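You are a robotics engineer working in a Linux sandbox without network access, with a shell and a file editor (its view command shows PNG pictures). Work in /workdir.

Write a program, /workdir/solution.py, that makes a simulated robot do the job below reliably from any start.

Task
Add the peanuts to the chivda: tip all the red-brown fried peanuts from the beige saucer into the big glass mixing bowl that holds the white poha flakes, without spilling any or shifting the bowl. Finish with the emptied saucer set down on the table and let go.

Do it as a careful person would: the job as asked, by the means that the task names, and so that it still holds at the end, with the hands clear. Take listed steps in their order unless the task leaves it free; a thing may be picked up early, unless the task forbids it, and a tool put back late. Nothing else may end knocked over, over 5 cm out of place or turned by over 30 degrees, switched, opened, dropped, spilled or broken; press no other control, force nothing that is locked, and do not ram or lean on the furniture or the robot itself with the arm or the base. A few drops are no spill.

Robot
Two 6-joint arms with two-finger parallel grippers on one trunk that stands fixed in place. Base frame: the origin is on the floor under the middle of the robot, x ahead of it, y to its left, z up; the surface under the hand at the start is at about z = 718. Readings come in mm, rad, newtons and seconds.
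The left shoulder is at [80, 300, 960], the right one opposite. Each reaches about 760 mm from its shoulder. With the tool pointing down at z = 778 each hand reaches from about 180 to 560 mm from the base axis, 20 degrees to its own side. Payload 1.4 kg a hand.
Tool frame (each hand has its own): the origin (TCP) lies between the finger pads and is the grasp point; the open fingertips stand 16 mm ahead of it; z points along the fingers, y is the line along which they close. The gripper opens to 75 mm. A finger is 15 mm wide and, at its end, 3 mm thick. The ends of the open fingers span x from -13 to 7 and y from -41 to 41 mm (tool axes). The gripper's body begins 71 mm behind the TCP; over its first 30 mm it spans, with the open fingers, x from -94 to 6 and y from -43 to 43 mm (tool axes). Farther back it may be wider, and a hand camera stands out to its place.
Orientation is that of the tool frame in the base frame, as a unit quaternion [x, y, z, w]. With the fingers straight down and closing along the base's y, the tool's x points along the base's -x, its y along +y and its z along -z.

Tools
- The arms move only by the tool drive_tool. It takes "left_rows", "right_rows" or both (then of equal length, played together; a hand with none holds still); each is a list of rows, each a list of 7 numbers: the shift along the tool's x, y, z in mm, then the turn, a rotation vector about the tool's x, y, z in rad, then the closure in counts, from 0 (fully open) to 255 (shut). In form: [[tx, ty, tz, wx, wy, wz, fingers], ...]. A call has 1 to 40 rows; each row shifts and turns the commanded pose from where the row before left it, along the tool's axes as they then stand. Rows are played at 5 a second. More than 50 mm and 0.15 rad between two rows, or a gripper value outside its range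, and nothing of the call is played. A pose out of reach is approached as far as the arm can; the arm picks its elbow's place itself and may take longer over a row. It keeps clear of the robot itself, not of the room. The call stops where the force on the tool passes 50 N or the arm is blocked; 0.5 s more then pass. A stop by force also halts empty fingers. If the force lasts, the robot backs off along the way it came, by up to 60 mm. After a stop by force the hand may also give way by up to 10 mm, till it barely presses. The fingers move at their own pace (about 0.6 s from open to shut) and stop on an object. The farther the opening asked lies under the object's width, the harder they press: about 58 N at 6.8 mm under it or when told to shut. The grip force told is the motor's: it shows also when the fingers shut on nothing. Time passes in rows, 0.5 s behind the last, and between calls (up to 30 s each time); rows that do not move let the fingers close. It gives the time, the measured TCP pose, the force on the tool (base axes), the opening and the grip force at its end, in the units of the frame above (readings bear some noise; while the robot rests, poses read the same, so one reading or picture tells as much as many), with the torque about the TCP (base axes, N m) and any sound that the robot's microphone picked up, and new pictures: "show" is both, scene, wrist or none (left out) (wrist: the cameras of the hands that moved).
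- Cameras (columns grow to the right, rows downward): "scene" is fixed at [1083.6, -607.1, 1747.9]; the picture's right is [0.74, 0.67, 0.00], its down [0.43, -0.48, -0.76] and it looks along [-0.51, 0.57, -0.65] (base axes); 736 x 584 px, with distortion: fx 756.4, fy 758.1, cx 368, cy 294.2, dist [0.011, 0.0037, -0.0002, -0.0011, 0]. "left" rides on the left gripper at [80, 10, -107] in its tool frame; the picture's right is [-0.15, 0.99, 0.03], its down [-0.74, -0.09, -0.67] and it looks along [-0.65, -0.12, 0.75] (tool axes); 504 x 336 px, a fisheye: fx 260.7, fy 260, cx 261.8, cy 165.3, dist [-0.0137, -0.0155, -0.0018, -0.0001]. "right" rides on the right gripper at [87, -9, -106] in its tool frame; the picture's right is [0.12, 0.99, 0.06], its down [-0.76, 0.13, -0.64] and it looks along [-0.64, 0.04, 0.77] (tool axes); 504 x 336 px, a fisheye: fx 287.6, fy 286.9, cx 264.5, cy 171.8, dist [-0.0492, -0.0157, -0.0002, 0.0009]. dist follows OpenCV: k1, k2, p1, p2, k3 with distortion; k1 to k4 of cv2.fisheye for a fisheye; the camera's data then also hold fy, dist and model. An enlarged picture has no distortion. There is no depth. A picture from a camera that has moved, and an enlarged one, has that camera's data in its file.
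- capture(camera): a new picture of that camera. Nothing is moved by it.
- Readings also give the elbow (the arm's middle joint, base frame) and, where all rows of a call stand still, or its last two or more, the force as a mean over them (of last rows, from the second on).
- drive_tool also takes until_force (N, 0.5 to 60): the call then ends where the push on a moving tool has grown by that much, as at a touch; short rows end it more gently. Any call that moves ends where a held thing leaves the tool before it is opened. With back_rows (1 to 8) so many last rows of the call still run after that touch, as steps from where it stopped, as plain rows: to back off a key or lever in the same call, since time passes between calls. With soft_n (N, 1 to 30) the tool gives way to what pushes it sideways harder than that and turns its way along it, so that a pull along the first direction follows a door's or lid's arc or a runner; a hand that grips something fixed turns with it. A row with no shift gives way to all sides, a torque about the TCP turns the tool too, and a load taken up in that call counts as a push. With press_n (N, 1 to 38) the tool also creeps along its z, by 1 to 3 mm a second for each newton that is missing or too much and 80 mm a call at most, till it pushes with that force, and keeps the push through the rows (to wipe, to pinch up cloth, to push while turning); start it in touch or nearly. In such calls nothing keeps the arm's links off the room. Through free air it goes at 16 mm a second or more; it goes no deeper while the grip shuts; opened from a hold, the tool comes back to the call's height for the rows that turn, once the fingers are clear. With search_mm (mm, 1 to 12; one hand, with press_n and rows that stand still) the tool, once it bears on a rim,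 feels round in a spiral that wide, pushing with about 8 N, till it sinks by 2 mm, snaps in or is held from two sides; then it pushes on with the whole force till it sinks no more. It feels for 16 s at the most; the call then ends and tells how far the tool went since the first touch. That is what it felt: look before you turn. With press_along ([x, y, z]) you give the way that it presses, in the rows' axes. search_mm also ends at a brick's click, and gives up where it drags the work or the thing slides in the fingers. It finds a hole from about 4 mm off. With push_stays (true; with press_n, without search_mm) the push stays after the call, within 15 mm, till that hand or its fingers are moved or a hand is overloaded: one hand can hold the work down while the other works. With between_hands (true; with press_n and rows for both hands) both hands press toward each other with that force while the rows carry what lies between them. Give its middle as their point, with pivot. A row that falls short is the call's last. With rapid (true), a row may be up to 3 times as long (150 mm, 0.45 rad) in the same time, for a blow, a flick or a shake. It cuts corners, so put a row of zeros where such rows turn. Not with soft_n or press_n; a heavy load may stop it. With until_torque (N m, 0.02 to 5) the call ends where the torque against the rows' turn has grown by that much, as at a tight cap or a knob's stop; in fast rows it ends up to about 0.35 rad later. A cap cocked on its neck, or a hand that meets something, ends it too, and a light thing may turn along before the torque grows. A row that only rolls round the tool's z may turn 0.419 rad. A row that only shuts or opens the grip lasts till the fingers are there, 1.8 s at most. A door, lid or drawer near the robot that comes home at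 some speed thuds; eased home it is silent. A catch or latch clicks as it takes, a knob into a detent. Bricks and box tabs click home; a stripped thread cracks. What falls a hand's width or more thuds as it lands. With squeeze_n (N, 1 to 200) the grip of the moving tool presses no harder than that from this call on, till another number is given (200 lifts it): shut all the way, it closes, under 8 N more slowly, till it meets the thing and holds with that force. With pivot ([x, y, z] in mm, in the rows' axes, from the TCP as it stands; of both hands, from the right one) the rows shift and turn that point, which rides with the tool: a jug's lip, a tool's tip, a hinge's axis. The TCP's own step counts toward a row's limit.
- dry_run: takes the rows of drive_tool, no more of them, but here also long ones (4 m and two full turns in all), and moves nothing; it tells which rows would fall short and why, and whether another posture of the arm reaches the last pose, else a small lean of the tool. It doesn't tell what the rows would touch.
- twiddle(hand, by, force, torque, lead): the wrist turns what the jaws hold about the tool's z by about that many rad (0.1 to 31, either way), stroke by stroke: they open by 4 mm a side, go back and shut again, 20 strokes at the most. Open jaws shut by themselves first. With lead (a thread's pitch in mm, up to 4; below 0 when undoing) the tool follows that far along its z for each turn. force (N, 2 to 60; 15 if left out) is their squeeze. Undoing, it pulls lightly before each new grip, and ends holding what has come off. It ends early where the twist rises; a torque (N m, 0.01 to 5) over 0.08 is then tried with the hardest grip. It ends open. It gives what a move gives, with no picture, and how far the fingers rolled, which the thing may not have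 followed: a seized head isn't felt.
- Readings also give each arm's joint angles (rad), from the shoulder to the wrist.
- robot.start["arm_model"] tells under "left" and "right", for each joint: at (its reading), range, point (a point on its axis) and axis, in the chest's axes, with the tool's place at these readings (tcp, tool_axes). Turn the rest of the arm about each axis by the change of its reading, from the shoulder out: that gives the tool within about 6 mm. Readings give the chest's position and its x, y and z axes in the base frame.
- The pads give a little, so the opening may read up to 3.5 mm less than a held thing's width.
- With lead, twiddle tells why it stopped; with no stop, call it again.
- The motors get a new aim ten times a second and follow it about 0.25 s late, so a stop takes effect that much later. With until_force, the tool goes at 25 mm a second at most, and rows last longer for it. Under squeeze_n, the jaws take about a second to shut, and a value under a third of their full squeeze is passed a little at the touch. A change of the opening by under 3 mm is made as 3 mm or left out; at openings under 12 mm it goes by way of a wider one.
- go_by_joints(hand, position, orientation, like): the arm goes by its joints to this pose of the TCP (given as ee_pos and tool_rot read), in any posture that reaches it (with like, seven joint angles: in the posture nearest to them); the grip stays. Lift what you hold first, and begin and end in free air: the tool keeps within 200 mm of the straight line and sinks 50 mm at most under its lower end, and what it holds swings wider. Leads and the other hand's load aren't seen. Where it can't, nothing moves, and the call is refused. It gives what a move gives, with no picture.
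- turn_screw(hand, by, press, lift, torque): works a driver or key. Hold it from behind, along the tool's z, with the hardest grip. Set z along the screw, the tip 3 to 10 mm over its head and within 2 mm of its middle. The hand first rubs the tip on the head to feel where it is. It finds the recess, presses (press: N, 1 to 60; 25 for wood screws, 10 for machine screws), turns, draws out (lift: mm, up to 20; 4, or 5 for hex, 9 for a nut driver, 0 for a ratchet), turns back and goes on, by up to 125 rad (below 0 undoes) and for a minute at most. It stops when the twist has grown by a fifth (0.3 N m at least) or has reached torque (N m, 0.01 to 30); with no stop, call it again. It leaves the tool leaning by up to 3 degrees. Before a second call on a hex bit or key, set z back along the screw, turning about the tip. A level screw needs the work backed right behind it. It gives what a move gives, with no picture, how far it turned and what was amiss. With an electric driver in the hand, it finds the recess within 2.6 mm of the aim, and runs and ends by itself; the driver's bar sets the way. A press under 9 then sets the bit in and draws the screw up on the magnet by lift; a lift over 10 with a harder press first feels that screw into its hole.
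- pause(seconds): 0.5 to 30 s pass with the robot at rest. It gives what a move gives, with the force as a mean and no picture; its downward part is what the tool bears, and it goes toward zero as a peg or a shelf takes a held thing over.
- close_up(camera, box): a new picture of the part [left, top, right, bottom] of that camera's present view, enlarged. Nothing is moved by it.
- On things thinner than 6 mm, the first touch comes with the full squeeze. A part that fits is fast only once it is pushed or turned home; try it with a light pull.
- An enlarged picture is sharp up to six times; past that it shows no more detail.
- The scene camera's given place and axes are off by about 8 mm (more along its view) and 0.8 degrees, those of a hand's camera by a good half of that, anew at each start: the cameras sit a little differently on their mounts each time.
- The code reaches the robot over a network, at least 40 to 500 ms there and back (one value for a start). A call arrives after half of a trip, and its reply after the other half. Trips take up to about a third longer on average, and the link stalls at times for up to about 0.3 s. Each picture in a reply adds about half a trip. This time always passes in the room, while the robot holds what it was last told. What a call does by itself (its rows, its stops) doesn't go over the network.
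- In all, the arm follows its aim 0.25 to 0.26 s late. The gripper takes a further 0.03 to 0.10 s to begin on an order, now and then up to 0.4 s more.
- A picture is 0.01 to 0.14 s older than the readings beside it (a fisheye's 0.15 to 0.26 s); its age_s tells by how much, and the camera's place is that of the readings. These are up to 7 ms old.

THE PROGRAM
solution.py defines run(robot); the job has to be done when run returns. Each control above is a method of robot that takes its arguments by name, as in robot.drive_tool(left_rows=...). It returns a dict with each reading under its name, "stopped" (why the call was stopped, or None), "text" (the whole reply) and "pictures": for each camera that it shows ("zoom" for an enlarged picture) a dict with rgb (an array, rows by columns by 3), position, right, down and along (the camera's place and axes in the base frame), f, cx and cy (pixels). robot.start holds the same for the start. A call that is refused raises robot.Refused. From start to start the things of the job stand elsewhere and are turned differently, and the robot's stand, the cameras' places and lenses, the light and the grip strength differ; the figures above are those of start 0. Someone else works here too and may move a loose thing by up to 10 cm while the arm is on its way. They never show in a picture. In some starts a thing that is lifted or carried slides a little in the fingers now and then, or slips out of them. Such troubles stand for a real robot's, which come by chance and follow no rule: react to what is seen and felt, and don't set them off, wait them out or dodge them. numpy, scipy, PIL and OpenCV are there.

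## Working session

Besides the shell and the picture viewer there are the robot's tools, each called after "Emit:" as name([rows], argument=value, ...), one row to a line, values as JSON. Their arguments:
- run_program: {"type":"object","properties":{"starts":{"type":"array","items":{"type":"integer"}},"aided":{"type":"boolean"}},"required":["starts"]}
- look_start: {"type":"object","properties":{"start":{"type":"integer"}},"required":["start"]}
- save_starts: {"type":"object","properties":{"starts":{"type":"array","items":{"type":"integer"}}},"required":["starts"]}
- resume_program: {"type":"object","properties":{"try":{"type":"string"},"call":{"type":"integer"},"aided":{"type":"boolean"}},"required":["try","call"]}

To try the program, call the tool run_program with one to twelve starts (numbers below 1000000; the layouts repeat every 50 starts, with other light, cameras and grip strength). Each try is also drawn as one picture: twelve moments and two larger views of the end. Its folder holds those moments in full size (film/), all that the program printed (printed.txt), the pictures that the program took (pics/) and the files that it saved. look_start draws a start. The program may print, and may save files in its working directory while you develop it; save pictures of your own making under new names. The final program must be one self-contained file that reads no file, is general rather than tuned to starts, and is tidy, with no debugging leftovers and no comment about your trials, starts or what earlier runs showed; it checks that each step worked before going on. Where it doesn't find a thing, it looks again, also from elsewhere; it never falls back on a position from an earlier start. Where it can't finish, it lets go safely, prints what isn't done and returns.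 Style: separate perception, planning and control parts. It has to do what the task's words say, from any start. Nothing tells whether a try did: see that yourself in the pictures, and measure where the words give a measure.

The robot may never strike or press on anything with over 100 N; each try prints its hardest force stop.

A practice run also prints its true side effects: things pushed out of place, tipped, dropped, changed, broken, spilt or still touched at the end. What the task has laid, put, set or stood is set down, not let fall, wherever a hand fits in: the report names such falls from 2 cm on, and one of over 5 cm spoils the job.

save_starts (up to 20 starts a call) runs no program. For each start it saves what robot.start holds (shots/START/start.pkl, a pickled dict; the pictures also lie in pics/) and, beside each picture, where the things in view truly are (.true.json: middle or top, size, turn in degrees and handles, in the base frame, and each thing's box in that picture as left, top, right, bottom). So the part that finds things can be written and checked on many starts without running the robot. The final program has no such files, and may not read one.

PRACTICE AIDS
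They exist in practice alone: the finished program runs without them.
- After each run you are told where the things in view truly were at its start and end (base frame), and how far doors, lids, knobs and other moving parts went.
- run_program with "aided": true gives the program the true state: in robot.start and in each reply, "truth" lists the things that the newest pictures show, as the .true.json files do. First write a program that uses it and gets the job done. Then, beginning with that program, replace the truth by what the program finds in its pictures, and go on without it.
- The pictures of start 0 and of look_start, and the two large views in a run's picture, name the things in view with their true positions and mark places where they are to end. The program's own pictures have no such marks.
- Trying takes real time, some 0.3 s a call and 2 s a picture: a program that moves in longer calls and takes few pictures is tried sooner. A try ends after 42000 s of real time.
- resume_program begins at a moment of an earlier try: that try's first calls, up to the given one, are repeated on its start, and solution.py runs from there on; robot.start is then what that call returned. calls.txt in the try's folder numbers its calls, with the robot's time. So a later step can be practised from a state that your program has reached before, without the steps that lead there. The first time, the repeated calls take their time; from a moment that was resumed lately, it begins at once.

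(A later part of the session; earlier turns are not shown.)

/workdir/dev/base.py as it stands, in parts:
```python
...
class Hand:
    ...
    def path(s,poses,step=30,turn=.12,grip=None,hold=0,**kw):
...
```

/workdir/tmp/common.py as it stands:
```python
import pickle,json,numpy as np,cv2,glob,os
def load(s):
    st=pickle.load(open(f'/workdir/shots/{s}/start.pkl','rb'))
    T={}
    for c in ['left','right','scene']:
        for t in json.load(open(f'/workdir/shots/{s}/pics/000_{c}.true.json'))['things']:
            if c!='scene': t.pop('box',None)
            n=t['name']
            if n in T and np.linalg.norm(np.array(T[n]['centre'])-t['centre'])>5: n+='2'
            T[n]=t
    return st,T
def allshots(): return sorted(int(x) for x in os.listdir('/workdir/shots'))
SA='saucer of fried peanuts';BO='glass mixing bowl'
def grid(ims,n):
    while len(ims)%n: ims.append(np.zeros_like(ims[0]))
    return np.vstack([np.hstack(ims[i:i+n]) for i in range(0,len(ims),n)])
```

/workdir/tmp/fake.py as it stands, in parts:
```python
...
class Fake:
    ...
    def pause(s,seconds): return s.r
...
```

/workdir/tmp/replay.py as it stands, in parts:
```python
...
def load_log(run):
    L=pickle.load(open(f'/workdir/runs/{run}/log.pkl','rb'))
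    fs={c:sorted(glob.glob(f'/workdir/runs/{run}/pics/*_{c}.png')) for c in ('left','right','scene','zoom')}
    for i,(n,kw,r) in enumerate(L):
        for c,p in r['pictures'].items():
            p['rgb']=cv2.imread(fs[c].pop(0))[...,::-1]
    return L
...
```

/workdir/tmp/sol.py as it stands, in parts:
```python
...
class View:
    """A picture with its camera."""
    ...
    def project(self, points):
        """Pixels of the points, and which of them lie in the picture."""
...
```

```bash
cd /workdir && cat src/e_control.py src/f_job.py
```

```text
# ======================================================================================
# Control
# ======================================================================================

FULL_OPENING = 75.0
ROWS_A_SECOND, ROWS_A_CALL, ROW_SHIFT, ROW_TURN = 5, 40, 48.0, 0.145

Pace = namedtuple("Pace", "speed spin")     # mm/s and rad/s at the most
BRISK, STEADY, SLOW = Pace(180.0, 0.6), Pace(110.0, 0.4), Pace(35.0, 0.2)


class Setback(Exception):
    """A step did not work; the message says what was seen or felt."""


class Arm:
    """Plays joint paths on one arm. It aims ahead by the lag that friction and a load cause, and learns that lag."""

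    FRICTION = np.array([0.18, 0.48, 0.33, 0.4, 0.35, 0.25]) * DEG
    STIFFNESS = np.array([80.0, 80, 80, 14, 14, 14])     # N m/rad

    def __init__(self, robot, hand):
        self.robot, self.hand, self.chain = robot, hand, Chain(hand, robot.start)
        self.joints, self.opening = self.state(robot.start)
        self.aim, self.sense, self.asked_opening = self.joints, np.zeros(6), FULL_OPENING
        self.load, self.load_point = 0.0, np.zeros(3)
        # What is learnt: each joint's lag beyond the usual friction, and the weight (N) of a full load.
        self.model = np.r_[np.zeros(6), 2.4]
        self.cov = np.diag(np.r_[[0.3 * DEG] * 6, 0.6] ** 2)

    def state(self, reply):
        return self.chain.joints(reply[self.hand + "_joint angles"]), reply[self.hand + "_opening"]

    def lag_terms(self, q):
        sag = self.load * self.chain.levers(q, self.load_point) / self.STIFFNESS
        return np.column_stack([np.eye(6), -sag])

    def lag(self, q):
        return self.sense * self.FRICTION + self.lag_terms(q) @ self.model

    def learn(self):
        news = self.aim - self.joints - self.lag(self.joints)
        self.cov += np.diag(np.r_[[0.1 * DEG] * 6, 0.12 * self.load] ** 2)
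        self.model, self.cov = kalman(self.model, self.cov, self.lag_terms(self.joints), news, 0.2 * DEG)

    def rows_to(self, aim, opening):
        """Rows that take the commanded pose on to these joints."""
        start, end = self.chain.pose(self.aim), self.chain.pose(aim)
        shift, twist = (end[0] - start[0]) @ start[1], rotvec_of(start[1].T @ end[1])
        count = int(max(norm(shift) / ROW_SHIFT, norm(twist) / ROW_TURN)) + 1
        self.aim, self.asked_opening = aim, opening
        closure = 255 * (1 - opening / FULL_OPENING)
        return [np.r_[shift @ turn(i * twist / count) / count, twist / count, closure].tolist() for i in range(count)]

    def play(self, rows, **options):
        for first in range(0, len(rows), ROWS_A_CALL):
            reply = self.robot.drive_tool(**{self.hand + "_rows": rows[first:first + ROWS_A_CALL]}, **options)
            self.joints, self.opening = self.state(reply)
            if reply["stopped"]:
                self.aim, self.sense = self.joints, np.zeros(6)
                self.cov[:6, :6] += np.eye(6) * DEG ** 2
                raise Setback(f"the {self.hand} arm was stopped: {reply['stopped']}")

    def follow(self, path, pace, load=None, free=True):
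        """Eases along a joint path from where the arm is, while its share of the load changes to the given one."""
        path = path + np.linspace(1, 0, len(path))[:, None] * (self.joints - path[0])
        position, rot = self.chain.pose(path)
        turns = np.maximum(norm(rotvec_of(rot[1:] @ np.swapaxes(rot[:-1], 1, 2))), abs(np.diff(path, axis=0)).max(1) / 1.5)
        times = np.r_[0, np.cumsum(np.maximum(norm(np.diff(position, axis=0)) / pace.speed, turns / pace.spin) + 1e-6)]
        load_from, load_to = self.load, self.load if load is None else load
        count = 3 + int(ROWS_A_SECOND * np.pi / 2 * max(times[-1], abs(load_to - load_from)))
        rows, last = [], self.joints
        for share in (1 - np.cos(np.pi * np.arange(1, count + 1) / count)) / 2:
            q = np.array([np.interp(share * times[-1], times, column) for column in path.T])
            self.sense = np.clip(self.sense + (q - last) / (0.06 * DEG), -1, 1)
            self.load, last = load_from + share * (load_to - load_from), q
            rows += self.rows_to(np.clip(q + self.lag(q), self.chain.low, self.chain.high), self.asked_opening)
        self.play(rows + self.rows_to(self.aim, self.asked_opening))
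        if free:
            self.learn()

    def grip(self, opening, **options):
        self.play(2 * self.rows_to(self.aim, opening), **options)

    def wait(self, seconds):
        self.joints, self.opening = self.state(self.robot.pause(seconds=seconds))


# ======================================================================================
# The job
# ======================================================================================

ATTEMPTS, REGRIPS = 7, 2
AJAR, NARROW = 22.0, 9.0        # openings for going over the saucer's edge and down along its wall
WALL_OPENING = (1.5, 8.0)       # what the opening reads with that wall, and nothing else, between the pads
FIRST_TOUCH, SQUEEZE = 6.0, 30.0    # N; firm, yet not so hard that the jaws jolt the peanuts out
SLIDE_LIMIT = 7.0               # how far the saucer may slide out before it is taken anew
CARRY = 70.0                    # how high it is lifted before it travels
PEANUT_AREA = 25.0              # mm2; about a third of a peanut
AIMING_STAGES, POURING_STAGES = (2, 4, 4), (6, 7.5, 9, 10.5, 12)

# By about how much the saucer shifts and turns in the tool frame, as it is gripped and as it is carried.
GRIP_DOUBT = np.array([3, 2.5, 5, 2.5 * DEG, 4 * DEG, 5 * DEG])
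SLIDE_DOUBT = np.array([2, 0.7, 4, 2 * DEG, 8 * DEG, 3 * DEG])

Tipping = namedtuple("Tipping", "plan bowl stage")


class Job:
    def __init__(self, robot):
        self.robot = robot
        self.arms = {hand: Arm(robot, hand) for hand in HANDS}
        self.belief = self.blank_belief()
        self.arm, self.side = self.arms[HANDS[0]], 1
        self.hold = None        # the saucer's pose in the fingers, while it is held
        self.first_hold = None  # that pose when it was gripped
        self.home = None        # its pose where it stood on the table
        self.tipping = None     # the pour under way, while it is over the bowl
        self.emptied, self.dropped, self.regrips = False, False, 0

    def blank_belief(self):
        return Belief({hand: arm.chain for hand, arm in self.arms.items()})

    @property
    def chain(self):
        return self.belief.chain(self.arm.hand)

    @property
    def tool(self):
        return self.chain.pose(self.arm.joints)

    @property
    def saucer(self):
        return self.belief.circle(SAUCER)

    @property
    def bowl(self):
        return self.belief.circle(BOWL)

    @property
    def held(self):
        """The pose of the saucer in the hand, in the base frame."""
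        position, rot = self.tool
        return position + rot @ self.hold.centre, rot @ self.hold.rot

    # ---- Looking ----

    def shoot(self, camera):
        """A new shot, in which what the robot hides is masked."""
        raw = View(self.robot.capture(camera=camera)["pictures"][camera])
        shot = Shot(camera, raw, self.arm.joints)
        if camera != "scene" and self.arm.asked_opening == FULL_OPENING:
            self.belief.calibrate(shot, self.arm.opening)
        view = without_fingers(self.belief.view(shot), self.tool, self.arm.opening)
        if camera == "scene":
            for hand, arm in self.arms.items():
                view = without_arm(view, self.belief.chain(hand), arm.joints)
        return shot._replace(view=view.seen_from(raw.position, raw.rot))

    def sees(self, kind, shot):
        if self.hold:
            view = self.belief.view(shot).without(placed(self.held, saucer_shell(1.04 * self.saucer.radius)))
            shot = shot._replace(view=view.seen_from(shot.view.position, shot.view.rot))
        return self.belief.locate(kind, shot)

    def finds_both(self, camera):
        shot = self.shoot(camera)
        for kind in (BOWL, SAUCER):
            self.sees(kind, shot)
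        return self.belief.known == {BOWL, SAUCER}

    def check_hold(self, doubt=SLIDE_DOUBT):
        """Makes sure that the saucer is still in the fingers, and measures how it lies there."""
        if self.arm.opening < WALL_OPENING[0]:
            raise Setback("the saucer has left the fingers")
        shot = self.shoot(self.arm.hand)
        self.hold = trace_held(self.belief.view(shot), self.tool, self.hold, self.saucer.radius, doubt)
        self.arm.load_point = self.hold.centre - 0.22 * self.saucer.radius * self.hold.rot[:, 2]
        return shot

    # ---- Moving ----

    def move(self, path, pace, **how):
        before = self.arm.joints
        self.arm.follow(path, pace, **how)
        self.belief.arm_moved(self.arm.hand, self.arm.joints - before)

    def move_straight(self, pose, pace, **how):
        self.move(fit_joints(self.chain, straight(self.tool, pose)), pace, **how)

    def travel(self, joints):
        """Takes the empty hand up from the table and on to a posture."""
        table, bowl = self.belief.table(), self.bowl
        rise = min(70 - headroom(self.chain, self.arm.joints, table, bowl), 120)
        if rise > 30:
            self.move_straight(backed_off(self.tool, 0, rise), STEADY)
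        if abs(joints - self.arm.joints).max() > 2 * DEG:
            self.move(plan_travel(self.chain, self.arm.joints, joints, table, bowl), BRISK)

    def look_at(self, target, roll=0.0):
        self.travel(plan_look(self.chain, target, self.belief.table(), self.bowl, roll))

    def park(self):
        other = next(arm for arm in self.arms.values() if arm is not self.arm)
        camera = np.array(self.robot.start["pictures"]["scene"]["position"], float)
        self.travel(plan_parking(self.chain, [self.saucer.centre, self.bowl.centre], other.chain.base, camera))

    def carry(self, pose):
        self.move(fit_joints(self.chain, plan_carry(self.chain, self.hold, self.held, pose), self.hold.centre), STEADY)

    def tip_to(self, goal, pace):
        plan, bowl, stage = self.tipping
        poses = pour_path(plan, self.hold, self.saucer.radius, bowl, np.linspace(stage, goal, 25))
        lip = self.hold.centre + self.hold.rot @ heading(self.side * (np.pi - plan.lips[int(goal)])) * self.saucer.radius
        self.move(fit_joints(self.chain, poses, lip), pace)
        self.tipping = Tipping(plan, bowl, goal)

    # ---- Steps ----

    def survey(self):
        """Finds both vessels: with the fixed camera, then with the arms out of its way, then with the hands' cameras."""
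        if self.finds_both("scene"):
            return
        for yaw in (10 * DEG, 70 * DEG):
            for self.arm in self.arms.values():
                self.travel(rest_posture(self.arm.chain.outward * yaw))
            if self.finds_both("scene"):
                return
        for self.arm in self.arms.values():
            chain = self.arm.chain
            for yaw, distance in ((70, 400), (35, 400), (0, 550), (-25, 550), (-45, 400)):
                spot = chain.base + distance * heading(chain.outward * yaw * DEG)
                self.look_at(np.r_[spot[:2], self.belief.table() + 100])
                if self.finds_both(self.arm.hand):
                    return
            self.travel(rest_posture(chain.outward * 70 * DEG))
        missing = " and the ".join(sorted({BOWL, SAUCER} - self.belief.known))
        self.belief = self.blank_belief()
        raise Setback(f"the {missing} could not be found")

    def inspect(self, kind):
        """Measures a vessel from close by. Gives the shot that shows it."""
        for roll in (0.0, 50 * DEG, -50 * DEG):
            self.look_at(self.belief.circle(kind).centre, roll)
            shot = self.shoot(self.arm.hand)
            if self.sees(kind, shot):
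                return shot
            self.sees(kind, self.shoot("scene"))
        self.park()
        self.belief = self.blank_belief()
        raise Setback(f"the hand's camera does not show the {kind} where it was seen")

    def prepare(self):
        """Picks the hand for the job, parks the other, and measures the vessels."""
        self.survey()
        _, hand, _ = choose_hand({hand: self.belief.chain(hand) for hand in HANDS}, self.saucer, self.bowl)
        self.arm = self.arms[HANDS[1 - HANDS.index(hand)]]
        self.park()
        self.arm = self.arms[hand]
        self.finds_both("scene")
        for kind in (BOWL, SAUCER):
            self.inspect(kind)
        _, _, self.side = choose_hand({hand: self.chain}, self.saucer, self.bowl)

    def approach(self):
        """Brings the fingers over the saucer's edge, by sight. Gives the heading of the grip."""
        planned = self.saucer
        direction = plan_grip(self.chain, usual_hold(self.side, planned.radius), planned).heading
        self.arm.grip(AJAR)
        self.travel(fit_joints(self.chain, backed_off(self.grip_pose(direction), HOVER[0], HOVER[1] + 40)))
        for back, rise, tolerance in ((*HOVER, 8.0), (NEAR, 0, 2.0), (EDGE, 0, 3.0)):
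            for _ in range(3):
                self.move_straight(backed_off(self.grip_pose(direction), back, rise), STEADY if rise else SLOW)
                if not self.sees(SAUCER, self.shoot(self.arm.hand)):
                    raise Setback("the saucer was lost from sight on the way to it")
                miss = norm(backed_off(self.grip_pose(direction), back, rise)[0] - self.tool[0])
                if miss > 5 * tolerance:
                    raise Setback("the saucer is no longer where it was")
                if miss < tolerance:
                    break
        return direction

    def grip_pose(self, direction):
        return tool_pose(usual_hold(self.side, self.saucer.radius), self.saucer.centre, about(2, direction))

    def pick_up(self):
        """Pinches the saucer's wall, takes up its weight and lifts it clear of the table."""
        direction = self.approach()
        self.arm.grip(NARROW, squeeze_n=FIRST_TOUCH)
        self.move_straight(self.grip_pose(direction), SLOW, free=False)
        self.arm.grip(0.0)
        self.arm.grip(0.0, squeeze_n=SQUEEZE)
        if not WALL_OPENING[0] < self.arm.opening < WALL_OPENING[1]:
            raise Setback(f"the fingers closed to {self.arm.opening:.1f} mm, which is not the saucer's wall")
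        self.hold, self.home = usual_hold(self.side, self.saucer.radius), (self.saucer.centre, about(2, direction))
        self.check_hold(GRIP_DOUBT)
        self.first_hold = self.hold
        self.move_straight(backed_off(self.tool, 0, 4), SLOW, load=1.0, free=False)
        for height in (LIFT, CARRY):
            self.move_straight(tool_pose(self.hold, self.home[0] + height * UP, self.home[1]), SLOW)
            self.check_hold()
            self.check_bite()

    def check_bite(self):
        """Sets the saucer down for a new grip if it has slid toward the fingertips."""
        slid = norm(self.hold.centre) - norm(self.first_hold.centre)
        if slid > SLIDE_LIMIT and self.regrips < REGRIPS:
            self.regrips += 1
            self.put_back()
            raise Setback(f"the saucer slid by {slid:.0f} mm in the fingers")

    def line_up(self):
        """Takes the saucer over the bowl and tips it so far that nothing rolls out yet, keeping an eye on the bowl."""
        plan = plan_pour(self.chain, self.hold, self.saucer.radius, self.bowl)
        position, rot = pour_path(plan, self.hold, self.saucer.radius, self.bowl, np.zeros(()))
        self.carry((position + rot @ self.hold.centre, rot @ self.hold.rot))
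        self.tipping, seen = Tipping(plan, self.bowl, 0), False
        for stage in AIMING_STAGES:
            shot = self.check_hold()
            if self.tipping.stage == 0:
                self.check_bite()
            seen |= self.sees(BOWL, shot) or self.sees(BOWL, self.shoot("scene"))
            if norm(self.bowl.centre - self.tipping.bowl.centre) > 15:
                raise Setback("the bowl is no longer where it was")
            self.tipping = self.tipping._replace(bowl=self.bowl)
            self.tip_to(stage, STEADY)
        if not seen:
            self.put_back()
            raise Setback("the bowl was not seen under the saucer")

    def pour(self):
        self.line_up()
        for stage in POURING_STAGES:
            self.check_hold()
            self.tip_to(stage, SLOW)
        self.arm.wait(1.5)
        self.emptied = True
        self.check_hold()

    def level(self):
        if self.tipping and self.tipping.stage:
            self.tip_to(0, STEADY)
            self.check_hold()
        self.tipping = None

    def put_back(self):
        """Sets the saucer down where it stood."""
        self.level()
        centre, rot = self.home
        self.carry((centre + LIFT * UP, rot))
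        self.check_hold()
        self.move_straight(tool_pose(self.hold, centre, rot), SLOW, free=False)
        self.move_straight(tool_pose(self.hold, centre - 1.5 * UP, rot), SLOW, load=0.0, free=False)
        self.let_go()

    def let_go(self):
        """Opens the fingers a little and draws them back along themselves."""
        self.hold = self.tipping = None
        self.arm.grip(NARROW + 4)
        self.move_straight(backed_off(self.tool, HOVER[0]), SLOW, load=0.0)
        self.move_straight(backed_off(self.tool, 0, 50), STEADY)
        self.arm.grip(FULL_OPENING)

    def check_result(self):
        """Makes sure that the saucer stands on the table and is empty."""
        if not self.belief.known:
            self.survey()
        view = self.belief.view(self.inspect(SAUCER))
        self.emptied = peanut_area(view, self.saucer) < PEANUT_AREA
        if not self.emptied:
            raise Setback("peanuts are left in the saucer")

    def recover(self):
        """Leaves the saucer level in the hand, or else the hand open and clear of it."""
        if self.hold and self.arm.opening > WALL_OPENING[0]:
            self.level()
        elif self.arm.asked_opening < FULL_OPENING:
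            self.dropped |= self.hold is not None
            self.let_go()

    def attempt(self):
        """Does what is left of the job."""
        self.recover()
        if not self.emptied:
            if not self.hold:
                self.prepare()
                self.pick_up()
            self.pour()
        if self.hold:
            self.put_back()
        self.check_result()
        self.park()

    def give_up(self):
        self.recover()
        if self.hold:
            self.put_back()
        self.park()


def succeeds(robot, action, attempts):
    for _ in range(attempts):
        try:
            action()
            return True
        except (Setback, robot.Refused) as trouble:
            print("Setback:", trouble)
    return False


def run(robot):
    job = Job(robot)
    if succeeds(robot, job.attempt, ATTEMPTS):
        print("Done: the saucer was tipped out over the bowl and stands empty on the table.")
    else:
        succeeds(robot, job.give_up, 3)
        print("Not done:", "the saucer is not seen on the table." if job.emptied else "the peanuts are not all in the bowl.")
    if job.dropped:
        print("The saucer slipped out of the fingers on the way; peanuts may have been spilt.")
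```

```bash
cd /workdir && cat dev/wrap.py dev/griptest.py
```

```text
# ---------------- development wrapper ----------------
import pickle, traceback, time as _time
np.set_printoptions(suppress=True, precision=1, linewidth=220)
_SA, _BO = 'saucer of fried peanuts', 'glass mixing bowl'
_S = dict(truth={}, t=0, n=0)
class _Rec:
    def __init__(s, robot):
        s._r, s.start, s.Refused, s.log = robot, robot.start, robot.Refused, []
        s._note('start', {}, robot.start)
    def _note(s, name, kw, r):
        d = dict(r)
        d['pictures'] = {c: {k: v for k, v in p.items() if k != 'rgb'} for c, p in (r.get('pictures') or {}).items()}
        s.log.append((name, kw, d)); _S['n'] = len(s.log) - 1
        for t in r.get('truth') or []: _S['truth'][t['name']] = t
        if 't' in r: _S['t'] = r['t']; _S['last'] = d
    def __getattr__(s, name):
        def call(**kw):
            r = getattr(s._r, name)(**kw); s._note(name, kw, r); return r
        return call
def _p(*a): print(f"[{_S['n']:3d} {_S['t']:5.1f}]", *a)
def _tr(name):
    t = _S['truth'].get(name)
    return None if t is None else (np.array([*t['centre'][:2], t['foot_top_z'][1]], float), t.get('tilt', 0), np.array(t['centre'], float))
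def _patch():
    o_move, o_sees, o_hold, o_grip, o_abs, o_th, o_pa = Job.move, Job.sees, Job.check_hold, Arm.grip, Belief.fused, trace_rim, peanut_area
    def move(s, path, pace, **how):
        o_move(s, path, pace, **how); a = s.arm
        _p('move', a.hand[0], 'err', a.chain.pose(a.joints)[0] - a.chain.pose(path[-1])[0], 'dq', (a.joints - path[-1]) / DEG, 'q', (a.joints / DEG).round(), 'W %.2f' % a.model[-1], 'f', _S['last'][a.hand + '_contact_force'], 'op', a.opening)
    F = []
    def fused(s, kind, shot, g, drift):
        r = o_abs(s, kind, shot, g, drift); F.append('(%.2f %.2f d%d s%.1f)' % (g.share, g.clarity, drift, r[0])); return r
    def sees(s, kind, shot):
        F.clear(); T.clear(); ok = o_sees(s, kind, shot); t = _tr(_SA if kind == SAUCER else _BO); c = s.belief.circle(kind)
        _p('sees', kind, shot.camera, ok, c.centre, 'r %.1f' % c.radius, '' if t is None else c.centre - t[0], ' '.join(F[:4]) or T[:1]); return ok
    T = []
    def trace(*a):
        g = o_th(*a); T.append('%.2f/%.2f' % (g.share, g.clarity)); return g
    def check_hold(s, *a):
        r = o_hold(s, *a); u = usual_hold(s.side, s.saucer.radius); t = _tr(_SA); c, R = s.held
        tcp = ([-PAD, 0, 0] - s.hold.centre) @ s.hold.rot; tcp[0] = -norm(tcp[:2])
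        _p('hold', 'bite', np.array([(tcp[0] + s.saucer.radius) * .71 - tcp[2] * .71, (tcp[0] + s.saucer.radius) * .71 + tcp[2] * .71]), 'cx %.1f' % s.hold.centre[0], 'rot', rotvec_of(s.hold.rot @ u.rot.T) / DEG, 'op', s.arm.opening, 'tilt %.1f' % (np.arccos(R[2, 2]) / DEG),
           '' if t is None else f'true {t[1]} err {c - .19 * s.saucer.radius * R[:, 2] - t[2]}', lipinfo(s, t, R)); return r
    def lipinfo(s, t, R):
        b = _tr(_BO)
        if t is None or b is None or not s.tipping: return ''
        r = s.saucer.radius; n = R[:, 2]; c = t[2] + .19 * r * n; d = unit(n * [1, 1, 0]); down = unit(-UP + n * n[2])
        bowl = Circle(b[0] - 3 * UP, UP, s.bowl.radius); lip = c + r * down - bowl.centre
        balls = placed(s.tool, HAND_BALLS[:, :3]) + c - s.held[0]
        return 'lip %s gap %.0f hand %.0f' % (np.array([lip @ d, lip @ np.cross(UP, d), lip[2]]).round(), bowl_gap(placed((c, R), saucer_shell(r, 48)), bowl).min(), (bowl_gap(balls, bowl) - HAND_BALLS[:, 3]).min())
    def grip(s, o, **k):
        o_grip(s, o, **k); _p('grip', o, s.opening, _S['last'][s.hand + '_gripper_force'])
    def pa(*a):
        r = o_pa(*a); _p('peanut area', r); return r
    Job.move, Job.sees, Job.check_hold, Arm.grip, Belief.fused = move, sees, check_hold, grip, fused
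    globals()['trace_rim'] = trace; globals()['peanut_area'] = pa
    for name in ('survey', 'prepare', 'approach', 'line_up', 'level', 'put_back', 'let_go', 'check_result'):
        def mk(o, name):
            def f(s, *a):
                _p('==', name, s.arm.hand, s.side, 'zero', s.belief.x[s.belief.at[s.arm.hand, 'zero']] / DEG, 'cam', s.belief.x[s.belief.at[s.arm.hand, 'camera']][:3], 'F', s.arm.model[:6] / DEG * 10); return o(s, *a)
            return f
        if hasattr(Job, name): setattr(Job, name, mk(getattr(Job, name), name))
_patch()
_run = run
def run(robot):
    _S.update(truth={}, t=0, n=0)
    rec = _Rec(robot)
    try: _run(rec)
    except Exception: print(traceback.format_exc())
    if not (type(robot).__name__ == 'Replay'): pickle.dump(rec.log, open('log.pkl', 'wb'))
    print(' ' * 3000 * (not (type(robot).__name__ == 'Replay')) + 'end', _S['t'])

def _run(robot):
    job = Job(robot); job.prepare(); o = globals()['plan_grip']
    try:
      for dh in (0, 14, -10, 7, 20):
        globals()['plan_grip'] = lambda *a: (lambda g: g._replace(heading=g.heading + job.side * dh * DEG))(o(*a))
        try:
            direction = job.approach(); c0 = _tr(_SA)[2]; p0 = job.tool[0]
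            job.arm.grip(NARROW, squeeze_n=FIRST_TOUCH); op = job.arm.opening; push = (job.tool[0] - p0) @ job.tool[1][:, 1] * job.side
            job.move_straight(job.grip_pose(direction), SLOW, free=False); e = (job.tool[0] - job.grip_pose(direction)[0]) @ job.tool[1] * [1, job.side, 1]
            job.shoot(job.arm.hand); c1 = _tr(_SA)[2]
            job.arm.grip(0.0); job.arm.grip(0.0, squeeze_n=SQUEEZE)
            job.hold = usual_hold(job.side, job.saucer.radius); job.check_hold(GRIP_DOUBT)
            tcp = ([-PAD, 0, 0] - job.hold.centre) @ job.hold.rot
            print('G', _S['n'], 'op', op, job.arm.opening, 'push %.1f' % push, 'err', e, 'drag %.0f' % ((c1 - c0) @ heading(direction)), 'tilt', _tr(_SA)[1], 'bite %.0f' % ((job.saucer.radius - norm(tcp[:2]) - tcp[2]) * .71))
        except Setback as e: print('G Setback', e)
        job.hold = None; job.arm.grip(NARROW + 4); job.move_straight(backed_off(job.tool, HOVER[0]), SLOW, load=0.0)
    finally: globals()['plan_grip'] = o
```

```bash
cd /workdir && grep -E '^G|Error' runs/029*/printed.txt; cat tmp/g1.py; cat tmp/g2.py; ls runs/029_start26 runs/029_start26/pics | head -60
```

```text
runs/029_start10/printed.txt:G 25 op 8.4 5.3 push 1.3 err [-0.   0.8 -0.4] drag 0 tilt 3 bite 10
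runs/029_start10/printed.txt:G 44 op 8.4 5.3 push 1.7 err [-0.4  1.2 -1.1] drag 0 tilt 2 bite 10
runs/029_start10/printed.txt:G 61 op 10.2 5.3 push 2.2 err [-1.1  2.8 -0.8] drag 4 tilt 2 bite 11
runs/029_start10/printed.txt:G 80 op 8.4 5.9 push 1.8 err [-0.4  1.2 -0.2] drag 1 tilt 2 bite 10
runs/029_start10/printed.txt:G 99 op 9.6 5.6 push 1.6 err [ 0.1  1.5 -1.1] drag 1 tilt 3 bite 10
runs/029_start13/printed.txt:G 23 op 7.2 4.9 push 2.9 err [-3.   9.7 -1.5] drag 13 tilt 3 bite 1
runs/029_start13/printed.txt:G 42 op 8.0 4.6 push 1.4 err [-1.3  2.9 -1.5] drag 4 tilt 3 bite 9
runs/029_start13/printed.txt:G 59 op 8.0 3.4 push 1.4 err [-1.8 10.  -1. ] drag 14 tilt 4 bite 3
runs/029_start13/printed.txt:G 78 op 8.0 4.6 push 2.2 err [-0.8  3.1 -0.3] drag 5 tilt 3 bite 8
runs/029_start13/printed.txt:G 95 op 7.2 4.9 push 0.0 err [-4.7  8.4 -1.7] drag 13 tilt 3 bite 2
runs/029_start18/printed.txt:G 25 op 8.2 5.0 push 2.1 err [ 0.4  1.1 -0.1] drag 0 tilt 2 bite 10
runs/029_start18/printed.txt:G 46 op 8.2 5.0 push 1.1 err [-2.6  2.1 -1.1] drag 2 tilt 2 bite 7
runs/029_start18/printed.txt:G 63 op 8.3 5.4 push 2.2 err [ 0.   0.9 -0.7] drag 0 tilt 3 bite 9
runs/029_start18/printed.txt:G 82 op 9.6 5.9 push 0.0 err [-0.4 -0.2 -0.6] drag 0 tilt 2 bite 10
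runs/029_start18/printed.txt:G 101 op 7.8 4.7 push -0.1 err [-1.6  1.7 -1. ] drag 1 tilt 3 bite 5
runs/029_start20/printed.txt:G 29 op 10.2 5.3 push 0.5 err [-0.9  1.9  0. ] drag 1 tilt 2 bite 13
runs/029_start20/printed.txt:G 46 op 8.6 5.3 push 0.2 err [-0.4  2.  -0.2] drag 1 tilt 3 bite 14
runs/029_start20/printed.txt:G 63 op 8.6 5.3 push -0.8 err [-2.3  2.3  0.9] drag 0 tilt 3 bite 7
runs/029_start20/printed.txt:G 82 op 8.9 5.0 push 1.7 err [-0.8  1.2 -0.4] drag 0 tilt 2 bite 10
runs/029_start20/printed.txt:G 101 op 7.6 5.6 push 0.2 err [-0.7  1.   0.3] drag 0 tilt 1 bite 2
runs/029_start23/printed.txt:G 23 op 7.6 5.3 push 2.2 err [-5.6  8.2 -1.6] drag 12 tilt 5 bite 2
runs/029_start23/printed.txt:G 44 op 8.6 5.0 push -0.2 err [-0.2  2.2 -0.8] drag 1 tilt 4 bite 13
runs/029_start23/printed.txt:G 61 op 7.9 4.0 push 0.5 err [-3.1 10.1 -1.3] drag 14 tilt 5 bite 15
runs/029_start23/printed.txt:G 82 op 8.2 5.3 push -0.6 err [-3.   8.9 -2.7] drag 13 tilt 4 bite 10
runs/029_start23/printed.txt:G 101 op 10.6 5.0 push 0.8 err [ 0.2  0.1 -0.1] drag 0 tilt 3 bite 7
runs/029_start26/printed.txt:G 23 op 8.6 5.0 push 2.6 err [ 0.   0.7 -1.3] drag 1 tilt 3 bite 9
runs/029_start26/printed.txt:G 42 op 9.9 5.1 push -1.0 err [-0.6  0.2 -0.7] drag 1 tilt 2 bite 7
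runs/029_start26/printed.txt:G 63 op 8.2 5.0 push -0.3 err [-0.1  8.1 -1.6] drag 12 tilt 3 bite 3
runs/029_start26/printed.txt:G 82 op 7.8 5.6 push 1.7 err [ 0.1  0.9 -0.5] drag 1 tilt 2 bite 11
runs/029_start26/printed.txt:G 101 op 9.1 4.5 push -0.1 err [-0.4  1.  -0.8] drag 0 tilt 2 bite 10
"""g1.py RUN..: the fingers at the edge and after the grip, drawn in the tool's y-z plane (x=+7), 4 px a mm"""
import sys;sys.path.insert(0,'/workdir/tmp')
from replay import *
from sol import *
def plane(L,i,hand,x=7,Z=3.5):
    r=[e for e in L[:i+1] if 't' in e[2]][-1][2]
    v=View(L[i][2]['pictures'][hand]);p=np.array(r[hand+'_ee_pos']);R=Rotation.from_quat(r[hand+'_tool_rot']).as_matrix()
    y,z=np.meshgrid(np.arange(-25,25,1/Z),np.arange(30,-35,-1/Z))
    im=np.ascontiguousarray(v.colours(p+np.stack([x+0*y,y,z],-1)@R.T)[0][...,::-1]);im=(255*(im/255)**.6).astype(np.uint8)
    o=r[hand+'_opening']
    for s in(-1,1):
        for zz in (16,6,-4,-14,-24): cv2.circle(im,(int((25+s*o/2)*Z),int((30-zz)*Z)),1,(0,255,0),-1)
    return im,o
if __name__=='__main__':
  ims=[]
  for run in sys.argv[1:]:
    L=load_log(run)
    k=[i for i,e in enumerate(L) if 'squeeze_n' in e[1]][0];hand=[a for a in L[k][1] if a.endswith('_rows')][0][:-5]
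    j=[i for i in range(k,len(L)) if L[i][0]=='capture'][0]
    a,_=plane(L,k-1,hand);b,o=plane(L,j,hand)
    cv2.putText(a,run[9:],(3,14),0,.5,(0,255,255),1);cv2.putText(b,str(o),(3,14),0,.5,(0,255,255),1);ims+=[a,b]
  cv2.imwrite('/workdir/tmp/m0.png',grid(ims,8))
"""g2.py RUN..: replays up to the first hold with the present program; where the wall lay in the tool frame at the edge and after the grip"""
import sys;sys.path.insert(0,'/workdir/tmp')
from replay import *
import sol as S
np.set_printoptions(precision=1,suppress=True,linewidth=200)
def where(j,tool,c,n):
    p=S.placed(tool,np.array([[-S.PAD,0,0]]))[0];d=p-c;d=S.unit(d-n*(d@n));e=(c+j.saucer.radius*d-p)@tool[1]
    return np.array([-e[1]*j.side,-e[2]])
ims=[]
for run in sys.argv[1:]:
    L=load_log(run);j=S.Job(Replay(run));k=[i for i,e in enumerate(L) if 'squeeze_n' in e[1]][0]
    hand=[a for a in L[k][1] if a.endswith('_rows')][0][:-5];j.arm=j.arms[hand];n=0;out=[]
    class Cam:
        def capture(s,camera): return L[i][2]
    j.robot=Cam()
    for i,(name,kw,r) in enumerate(L):
        if 't' in r:
            t0=np.array(r[hand+'_ee_pos'])
            for h,a in j.arms.items():
                b=a.joints;a.joints,a.opening=a.state(r);a.asked_opening=75 if a.opening>70 else 0
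                if h+'_rows' in kw: j.belief.arm_moved(h,a.joints-b)
        if name!='capture': continue
        shot=j.shoot(kw['camera']);T=[t for t in r.get('truth') or [] if t['name']==SA]
        j.side=1 if j.tool[1][2,1]>0 else -1
        if i>k:
            h=S.trace_held(j.belief.view(shot),j.tool,S.usual_hold(j.side,j.saucer.radius),j.saucer.radius,S.GRIP_DOUBT);j.hold=h
            print(run[4:],j.side,'near/edge (up,bite)',out[-1],'sil',*sil,'held',where(j,j.tool,j.held[0],j.held[1][:,2]),'cx %.0f'%h.centre[0],'op',j.arm.opening,'err',err,'r %.1f/%.1f'%(j.saucer.radius,r0),'moved',np.round((np.array(T[0]['centre'])-c0)@S.unit(j.tool[1][:,2]*[1,1,0]),1));break
        if kw['camera']=='scene': j.sees(S.BOWL,shot);j.sees(S.SAUCER,shot)
        else:
            j.sees(S.SAUCER if n else S.BOWL,shot);n+=1
            if i==k-1:
                t=j.tool;u=S.usual_hold(j.side,j.saucer.radius);R=S.about(2,S.bearing(t[1][:,2]))
                h=S.trace_held(j.belief.view(shot),t,S.Hold(j.side,(j.saucer.centre-t[0])@t[1],t[1].T@R),j.saucer.radius,np.array([4,4,5,.02,.02,.02]));j.hold=h
                sil=where(j,t,j.held[0],j.held[1][:,2]),j.held[0]-j.saucer.centre,'pushed %.1f'%((np.array(L[k][2][hand+'_ee_pos'])-t0)@t[1][:,1]*j.side)
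                v=j.belief.view(shot);im=draw(v,[j.saucer],run[4:],3)
                for p in v.project(S.placed(j.held,S.saucer_shell(j.saucer.radius,60)))[0][:120]: cv2.circle(im,tuple(((p+.5)*3-.5).round().astype(int).tolist()),1,(255,0,255),-1)
                x,y=(v.project(j.saucer.centre)[0]*3).astype(int);ims.append(cv2.getRectSubPix(im,(480,700),(float(x),float(y+70))));j.hold=None
            if T and n>1: out.append(where(j,j.tool,j.saucer.centre,S.UP));c0=np.array(T[0]['centre']);err=j.saucer.centre-[*c0[:2],T[0]['foot_top_z'][1]];r0=T[0]['size'][0]/2
cv2.imwrite('/workdir/tmp/m0.png',grid(ims[:3],3))
runs/029_start26:
calls.txt
film
film.png
log.pkl
pics
printed.txt
solution.py

runs/029_start26/pics:
000_left.json
000_left.png
000_right.json
000_right.png
000_scene.json
000_scene.png
001_scene.json
001_scene.png
005_scene.json
005_scene.png
009_left.json
009_left.png
011_left.json
011_left.png
017_left.json
017_left.png
020_left.json
020_left.png
022_left.json
022_left.png
026_left.json
026_left.png
029_left.json
029_left.png
038_left.json
038_left.png
041_left.json
041_left.png
043_left.json
043_left.png
045_left.json
045_left.png
049_left.json
049_left.png
052_left.json
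052_left.png
062_left.json
062_left.png
065_left.json
065_left.png
067_left.json
067_left.png
069_left.json
069_left.png
072_left.json
072_left.png
075_left.json
075_left.png
079_left.json
079_left.png
```

```bash
cd /workdir && cat runs/029_start26/calls.txt | head -50; cat tmp/replay.py; cat tmp/show.py; ls runs/029_start26/pics/*.png | wc -l; ls runs/029_start26/pics/*.png | tr '\n' ' '
```

```text
1 0.1 s capture
2 4.7 s drive_tool
3 7.2 s drive_tool
4 7.3 s capture
5 10.0 s drive_tool
6 13.2 s drive_tool
7 13.3 s capture
8 17.5 s drive_tool
9 17.6 s capture
10 19.3 s drive_tool
11 24.5 s drive_tool
12 26.5 s drive_tool
13 26.5 s capture
14 30.2 s drive_tool
15 30.3 s capture
16 32.4 s drive_tool
17 32.4 s capture
18 34.1 s drive_tool
19 36.3 s drive_tool
20 36.5 s capture
21 38.0 s drive_tool
22 39.0 s drive_tool
23 39.1 s capture
24 40.4 s drive_tool
25 44.2 s drive_tool
26 45.4 s drive_tool
27 47.7 s drive_tool
28 49.7 s drive_tool
29 51.5 s drive_tool
30 51.6 s capture
31 55.3 s drive_tool
32 55.3 s capture
33 56.8 s drive_tool
34 56.9 s capture
35 58.9 s drive_tool
36 59.0 s capture
37 60.6 s drive_tool
38 62.8 s drive_tool
39 62.9 s capture
40 64.1 s drive_tool
41 65.6 s drive_tool
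42 65.7 s capture
43 67.0 s drive_tool
44 70.8 s drive_tool
45 72.4 s drive_tool
46 74.8 s drive_tool
47 77.1 s drive_tool
48 78.9 s drive_tool
49 79.0 s capture
50 82.4 s drive_tool
"""replay.py RUN [calls...]: feeds the logged replies to the present program; draws overlays for the given capture calls"""
import sys;sys.path.insert(0,'/workdir/tmp')
from common import *
def load_log(run):
    L=pickle.load(open(f'/workdir/runs/{run}/log.pkl','rb'))
    fs={c:sorted(glob.glob(f'/workdir/runs/{run}/pics/*_{c}.png')) for c in ('left','right','scene','zoom')}
    for i,(n,kw,r) in enumerate(L):
        for c,p in r['pictures'].items():
            p['rgb']=cv2.imread(fs[c].pop(0))[...,::-1]
    return L
class End(BaseException): pass
class Replay:
    replay=True
    class Refused(Exception): pass
    def __init__(s,run): s.L=load_log(run);s.start=s.L[0][2];s.i=0
    def nxt(s,name,kw):
        if s.i+1>=len(s.L): raise End
        if name=='drive_tool':
            rows=[v for k,v in kw.items() if k.endswith('_rows')][0]
            if len(rows)==40 and any(rows[-1][:6]): return [e for e in s.L[:s.i+1] if 't' in e[2]][-1][2]
            while True:
                s.i+=1
                if s.L[s.i][0]!=name: print('DIVERGED',s.i,name);raise End
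                rows=[v for k,v in s.L[s.i][1].items() if k.endswith('_rows')][0]
                if s.L[s.i][2]['stopped'] or not(len(rows)==40 and any(rows[-1][:6])): return s.L[s.i][2]
        s.i+=1
        if s.L[s.i][0]!=name or kw.get('camera')!=s.L[s.i][1].get('camera'): print('DIVERGED',s.i,name);raise End
        return s.L[s.i][2]
    def __getattr__(s,name): return lambda **kw: s.nxt(name,kw)
def draw(view,circles,label,Z=2):
    im=np.ascontiguousarray(view.rgb[...,::-1]).clip(0,255).astype(np.uint8)
    im=cv2.resize(im,None,fx=Z,fy=Z,interpolation=cv2.INTER_CUBIC)
    cs,_=cv2.findContours(cv2.resize(view.hidden,None,fx=Z,fy=Z,interpolation=0),cv2.RETR_LIST,cv2.CHAIN_APPROX_SIMPLE);cv2.drawContours(im,cs,-1,(255,100,0),1)
    for c,col in zip(circles,[(0,255,0),(0,255,255),(255,0,255)]):
        for p in view.project(circle_points(c,60))[0]: cv2.circle(im,tuple(((p+.5)*Z-.5).round().astype(int).tolist()),2,col,-1)
    cv2.putText(im,label,(5,25),0,.8,(0,255,255),2);return im
from sol import circle_points
if __name__=='__main__':
    import soldev as S
    R=Replay(sys.argv[1]);want=[int(a) for a in sys.argv[2:]];ims={}
    os_,oh=S.Job.sees,S.Job.check_hold
    def show(j,shot,kind):
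        if R.i in want:
            cs=[j.belief.circle(kind)]+([S.Circle(j.held[0],j.held[1][:,2],j.saucer.radius)] if j.hold else [])
            ims[R.i]=cv2.resize(draw(j.belief.view(shot),cs,f'{R.i}'),(756,504),interpolation=cv2.INTER_AREA)
    def sees(j,kind,shot):
        r=os_(j,kind,shot);show(j,shot,kind);return r
    def ch(j,*a):
        r=oh(j,*a);show(j,r,S.BOWL);return r
    S.Job.sees,S.Job.check_hold=sees,ch
    try: S.run(R)
    except End: pass
    if ims: cv2.imwrite('/workdir/tmp/m0.png',grid(list(ims.values()),2))
import sys,glob;sys.path.insert(0,'/workdir/tmp')
from common import *
n=int(sys.argv[1]);w=int(sys.argv[2]);fs=sys.argv[3:]
ims=[]
for f in fs:
    i=cv2.imread(f)
    if not ims: h=int(w*i.shape[0]/i.shape[1])
    i=cv2.resize(i,(w,h),interpolation=cv2.INTER_AREA); cv2.putText(i,'/'.join(x for x in f.split('/')[-3:] if x not in('pics','film'))[:-4],(3,14),0,.45,(0,255,255),1);ims.append(i)
cv2.imwrite(os.environ.get('O','/workdir/tmp/m0.png'),grid(ims,n))
37
runs/029_start26/pics/000_left.png runs/029_start26/pics/000_right.png runs/029_start26/pics/000_scene.png runs/029_start26/pics/001_scene.png runs/029_start26/pics/005_scene.png runs/029_start26/pics/009_left.png runs/029_start26/pics/011_left.png runs/029_start26/pics/017_left.png runs/029_start26/pics/020_left.png runs/029_start26/pics/022_left.png runs/029_start26/pics/026_left.png runs/029_start26/pics/029_left.png runs/029_start26/pics/038_left.png runs/029_start26/pics/041_left.png runs/029_start26/pics/043_left.png runs/029_start26/pics/045_left.png runs/029_start26/pics/049_left.png runs/029_start26/pics/052_left.png runs/029_start26/pics/062_left.png runs/029_start26/pics/065_left.png runs/029_start26/pics/067_left.png runs/029_start26/pics/069_left.png runs/029_start26/pics/072_left.png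 runs/029_start26/pics/075_left.png runs/029_start26/pics/079_left.png runs/029_start26/pics/088_left.png runs/029_start26/pics/090_left.png runs/029_start26/pics/093_left.png runs/029_start26/pics/095_left.png runs/029_start26/pics/099_left.png runs/029_start26/pics/102_left.png runs/029_start26/pics/111_left.png runs/029_start26/pics/113_left.png runs/029_start26/pics/115_left.png runs/029_start26/pics/118_left.png runs/029_start26/pics/121_left.png runs/029_start26/pics/124_left.png 
```

```bash
cd /workdir && cat > tmp/g3.py <<'E'
"""g3.py RUN: for each grip of a grip test: picture at edge, inserted, closed"""
import sys;sys.path.insert(0,'/workdir/tmp')
from g1 import *
def plane2(L,i,hand,x=-3,Z=3.2):
    r=[e for e in L[:i+1] if 't' in e[2]][-1][2]
    v=View(L[i][2]['pictures'][hand]);p=np.array(r[hand+'_ee_pos']);R=Rotation.from_quat(r[hand+'_tool_rot']).as_matrix()
    c=v.project(p+R@[0,0,14])[0]
    im=cv2.getRectSubPix(np.ascontiguousarray(L[i][2]['pictures'][hand]['rgb'][...,::-1]),(150,110),(float(c[0]),float(c[1])))
    im=cv2.resize(im,None,fx=2.1,fy=2.1,interpolation=cv2.INTER_CUBIC);im=(255*(im/255)**.7).astype(np.uint8)
    cv2.putText(im,f"{i} {r[hand+'_opening']}",(3,14),0,.5,(0,255,255),1)
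    return im
L=load_log(sys.argv[1]);rows=[[],[],[]]
for k in [i for i,e in enumerate(L) if e[1].get('squeeze_n')==6]:
    hand=[a for a in L[k][1] if a.endswith('_rows')][0][:-5]
    js=[k-1]+[i for i in range(k,len(L)) if L[i][0]=='capture'][:2]
    for r,j in zip(rows,js): r.append(plane2(L,j,hand))
cv2.imwrite('/workdir/tmp/m0.png',grid(sum(rows,[]),len(rows[0])))
E
OMP_NUM_THREADS=1 python3 tmp/g3.py 029_start26
```

```text
(no output)
```

View /workdir/tmp/m0.png

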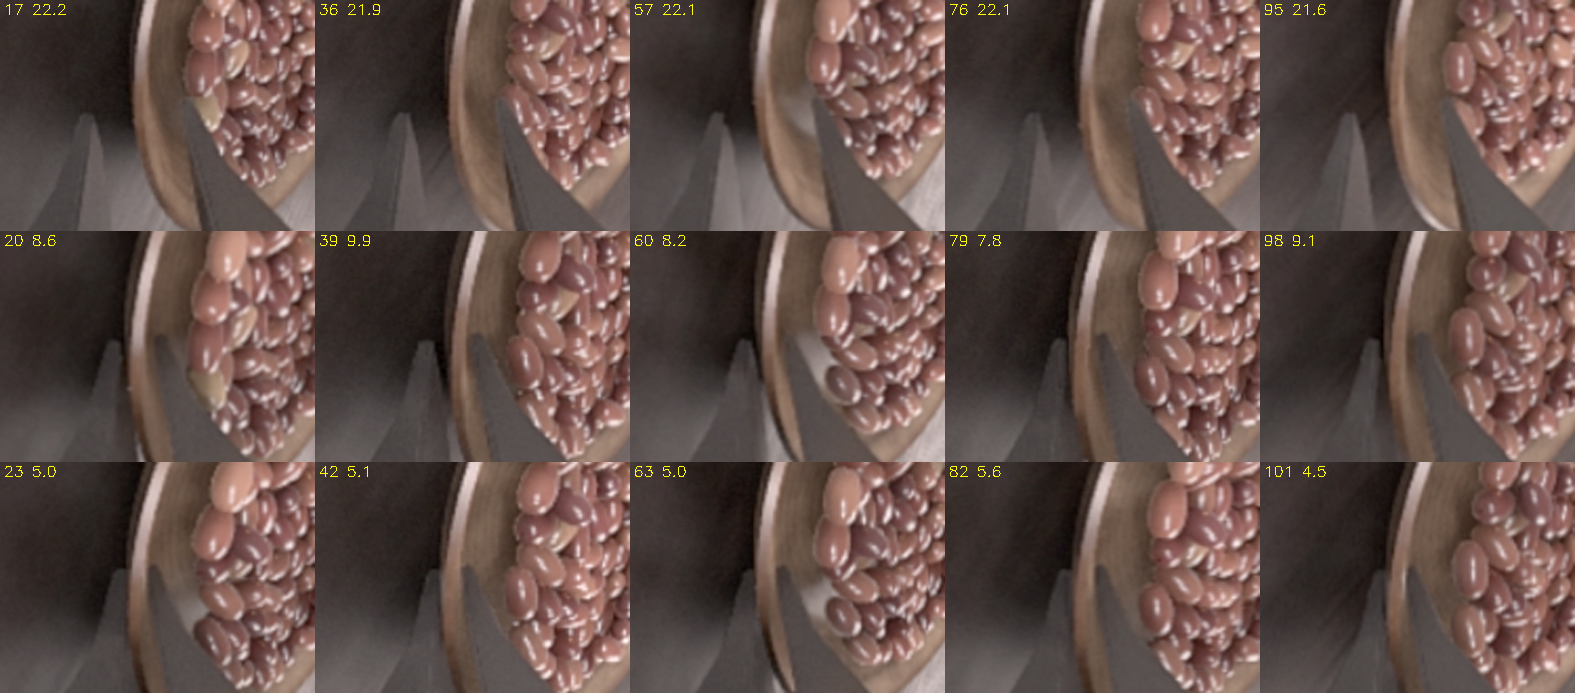

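```bash
cd /workdir && cat > solution.py <<'E'
def run(robot):
    robot.pause(seconds=1.0)
E
OMP_NUM_THREADS=1 python3 tmp/g3.py 029_start18
```

```text
(no output)
```

Emit:
resume_program(try="029_start26", call=20)

```text
start 26: the program ran to its end; ended at 38 s after 1 calls; force stops 0; side effects: the hand isn't clear of peanut plate; picture: runs/030_start26/film.png
truly, at the start (base frame, mm): saucer of fried peanuts middle [391.0, -52.0, 828.0], turned 135.0 degrees; glass mixing bowl middle [757.0, 130.0, 884.0], turned -22.0 degrees; saucer of chana dal middle [563.0, 430.0, 825.0], turned -109.0 degrees; spoon middle [641.0, -329.0, 823.0], turned 41.0 degrees; teaspoon middle [681.0, -405.0, 821.0], turned 13.0 degrees; steel snack bowl middle [556.0, 603.0, 835.0], turned -121.0 degrees; flowered plate middle [711.0, -141.0, 825.0], turned -56.0 degrees; round wooden board middle [727.0, 146.0, 827.0], turned -84.0 degrees; openwork place mat middle [749.0, 152.0, 814.0], turned -84.0 degrees; steel snack bowl middle [676.0, 571.0, 835.0], turned -64.0 degrees; napkin middle [710.0, -535.0, 815.0], its own corners [[594.0, -442.0, 814.0], [595.0, -449.0, 815.0], [602.0, -446.0, 816.0], [605.0, -443.0, 817.0]], 26% lying open; kitchen scale tare button middle [499.0, 705.0, 833.0], slid to -0.0 (shut 0.0, open 2.0); artificial fir tree middle [834.0, 324.0, 899.0], turned -84.0 degrees
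truly, at the end (base frame, mm): saucer of fried peanuts middle [392.0, -52.0, 828.0], turned 135.0 degrees; glass mixing bowl middle [757.0, 130.0, 884.0], turned -22.0 degrees; flowered plate middle [711.0, -141.0, 825.0], turned -56.0 degrees; round wooden board middle [727.0, 146.0, 827.0], turned -84.0 degrees; spoon middle [641.0, -329.0, 823.0], turned 41.0 degrees; openwork place mat middle [749.0, 152.0, 814.0], turned -84.0 degrees
truly, parts that move: kitchen scale tare button slides from 0 (shut) to 2 (open) mm: -0 at the start, -0 to -0 on the way, -0 at the end
```

Emit:
resume_program(try="029_start26", call=21)

```text
start 26: the program ran to its end; ended at 40 s after 1 calls; force stops 0; side effects: spilled 1 ml, and the words allow no drop; peanut plate is still touched; picture: runs/031_start26/film.png
truly, at the start (base frame, mm): saucer of fried peanuts middle [391.0, -52.0, 828.0], turned 135.0 degrees; glass mixing bowl middle [757.0, 130.0, 884.0], turned -22.0 degrees; saucer of chana dal middle [563.0, 430.0, 825.0], turned -109.0 degrees; spoon middle [641.0, -329.0, 823.0], turned 41.0 degrees; teaspoon middle [681.0, -405.0, 821.0], turned 13.0 degrees; steel snack bowl middle [556.0, 603.0, 835.0], turned -121.0 degrees; flowered plate middle [711.0, -141.0, 825.0], turned -56.0 degrees; round wooden board middle [727.0, 146.0, 827.0], turned -84.0 degrees; openwork place mat middle [749.0, 152.0, 814.0], turned -84.0 degrees; steel snack bowl middle [676.0, 571.0, 835.0], turned -64.0 degrees; napkin middle [710.0, -535.0, 815.0], its own corners [[594.0, -442.0, 814.0], [595.0, -449.0, 815.0], [602.0, -446.0, 816.0], [605.0, -443.0, 817.0]], 26% lying open; kitchen scale tare button middle [499.0, 705.0, 833.0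], slid to -0.0 (shut 0.0, open 2.0); artificial fir tree middle [834.0, 324.0, 899.0], turned -84.0 degrees
truly, at the end (base frame, mm): saucer of fried peanuts middle [391.0, -54.0, 829.0], turned 133.0 degrees; glass mixing bowl middle [757.0, 130.0, 884.0], turned -22.0 degrees; flowered plate middle [711.0, -141.0, 825.0], turned -56.0 degrees; round wooden board middle [727.0, 146.0, 827.0], turned -84.0 degrees; spoon middle [641.0, -329.0, 823.0], turned 41.0 degrees; openwork place mat middle [749.0, 152.0, 814.0], turned -84.0 degrees
truly, parts that move: kitchen scale tare button slides from 0 (shut) to 2 (open) mm: -0 at the start, -0 to -0 on the way, -0 at the end
```

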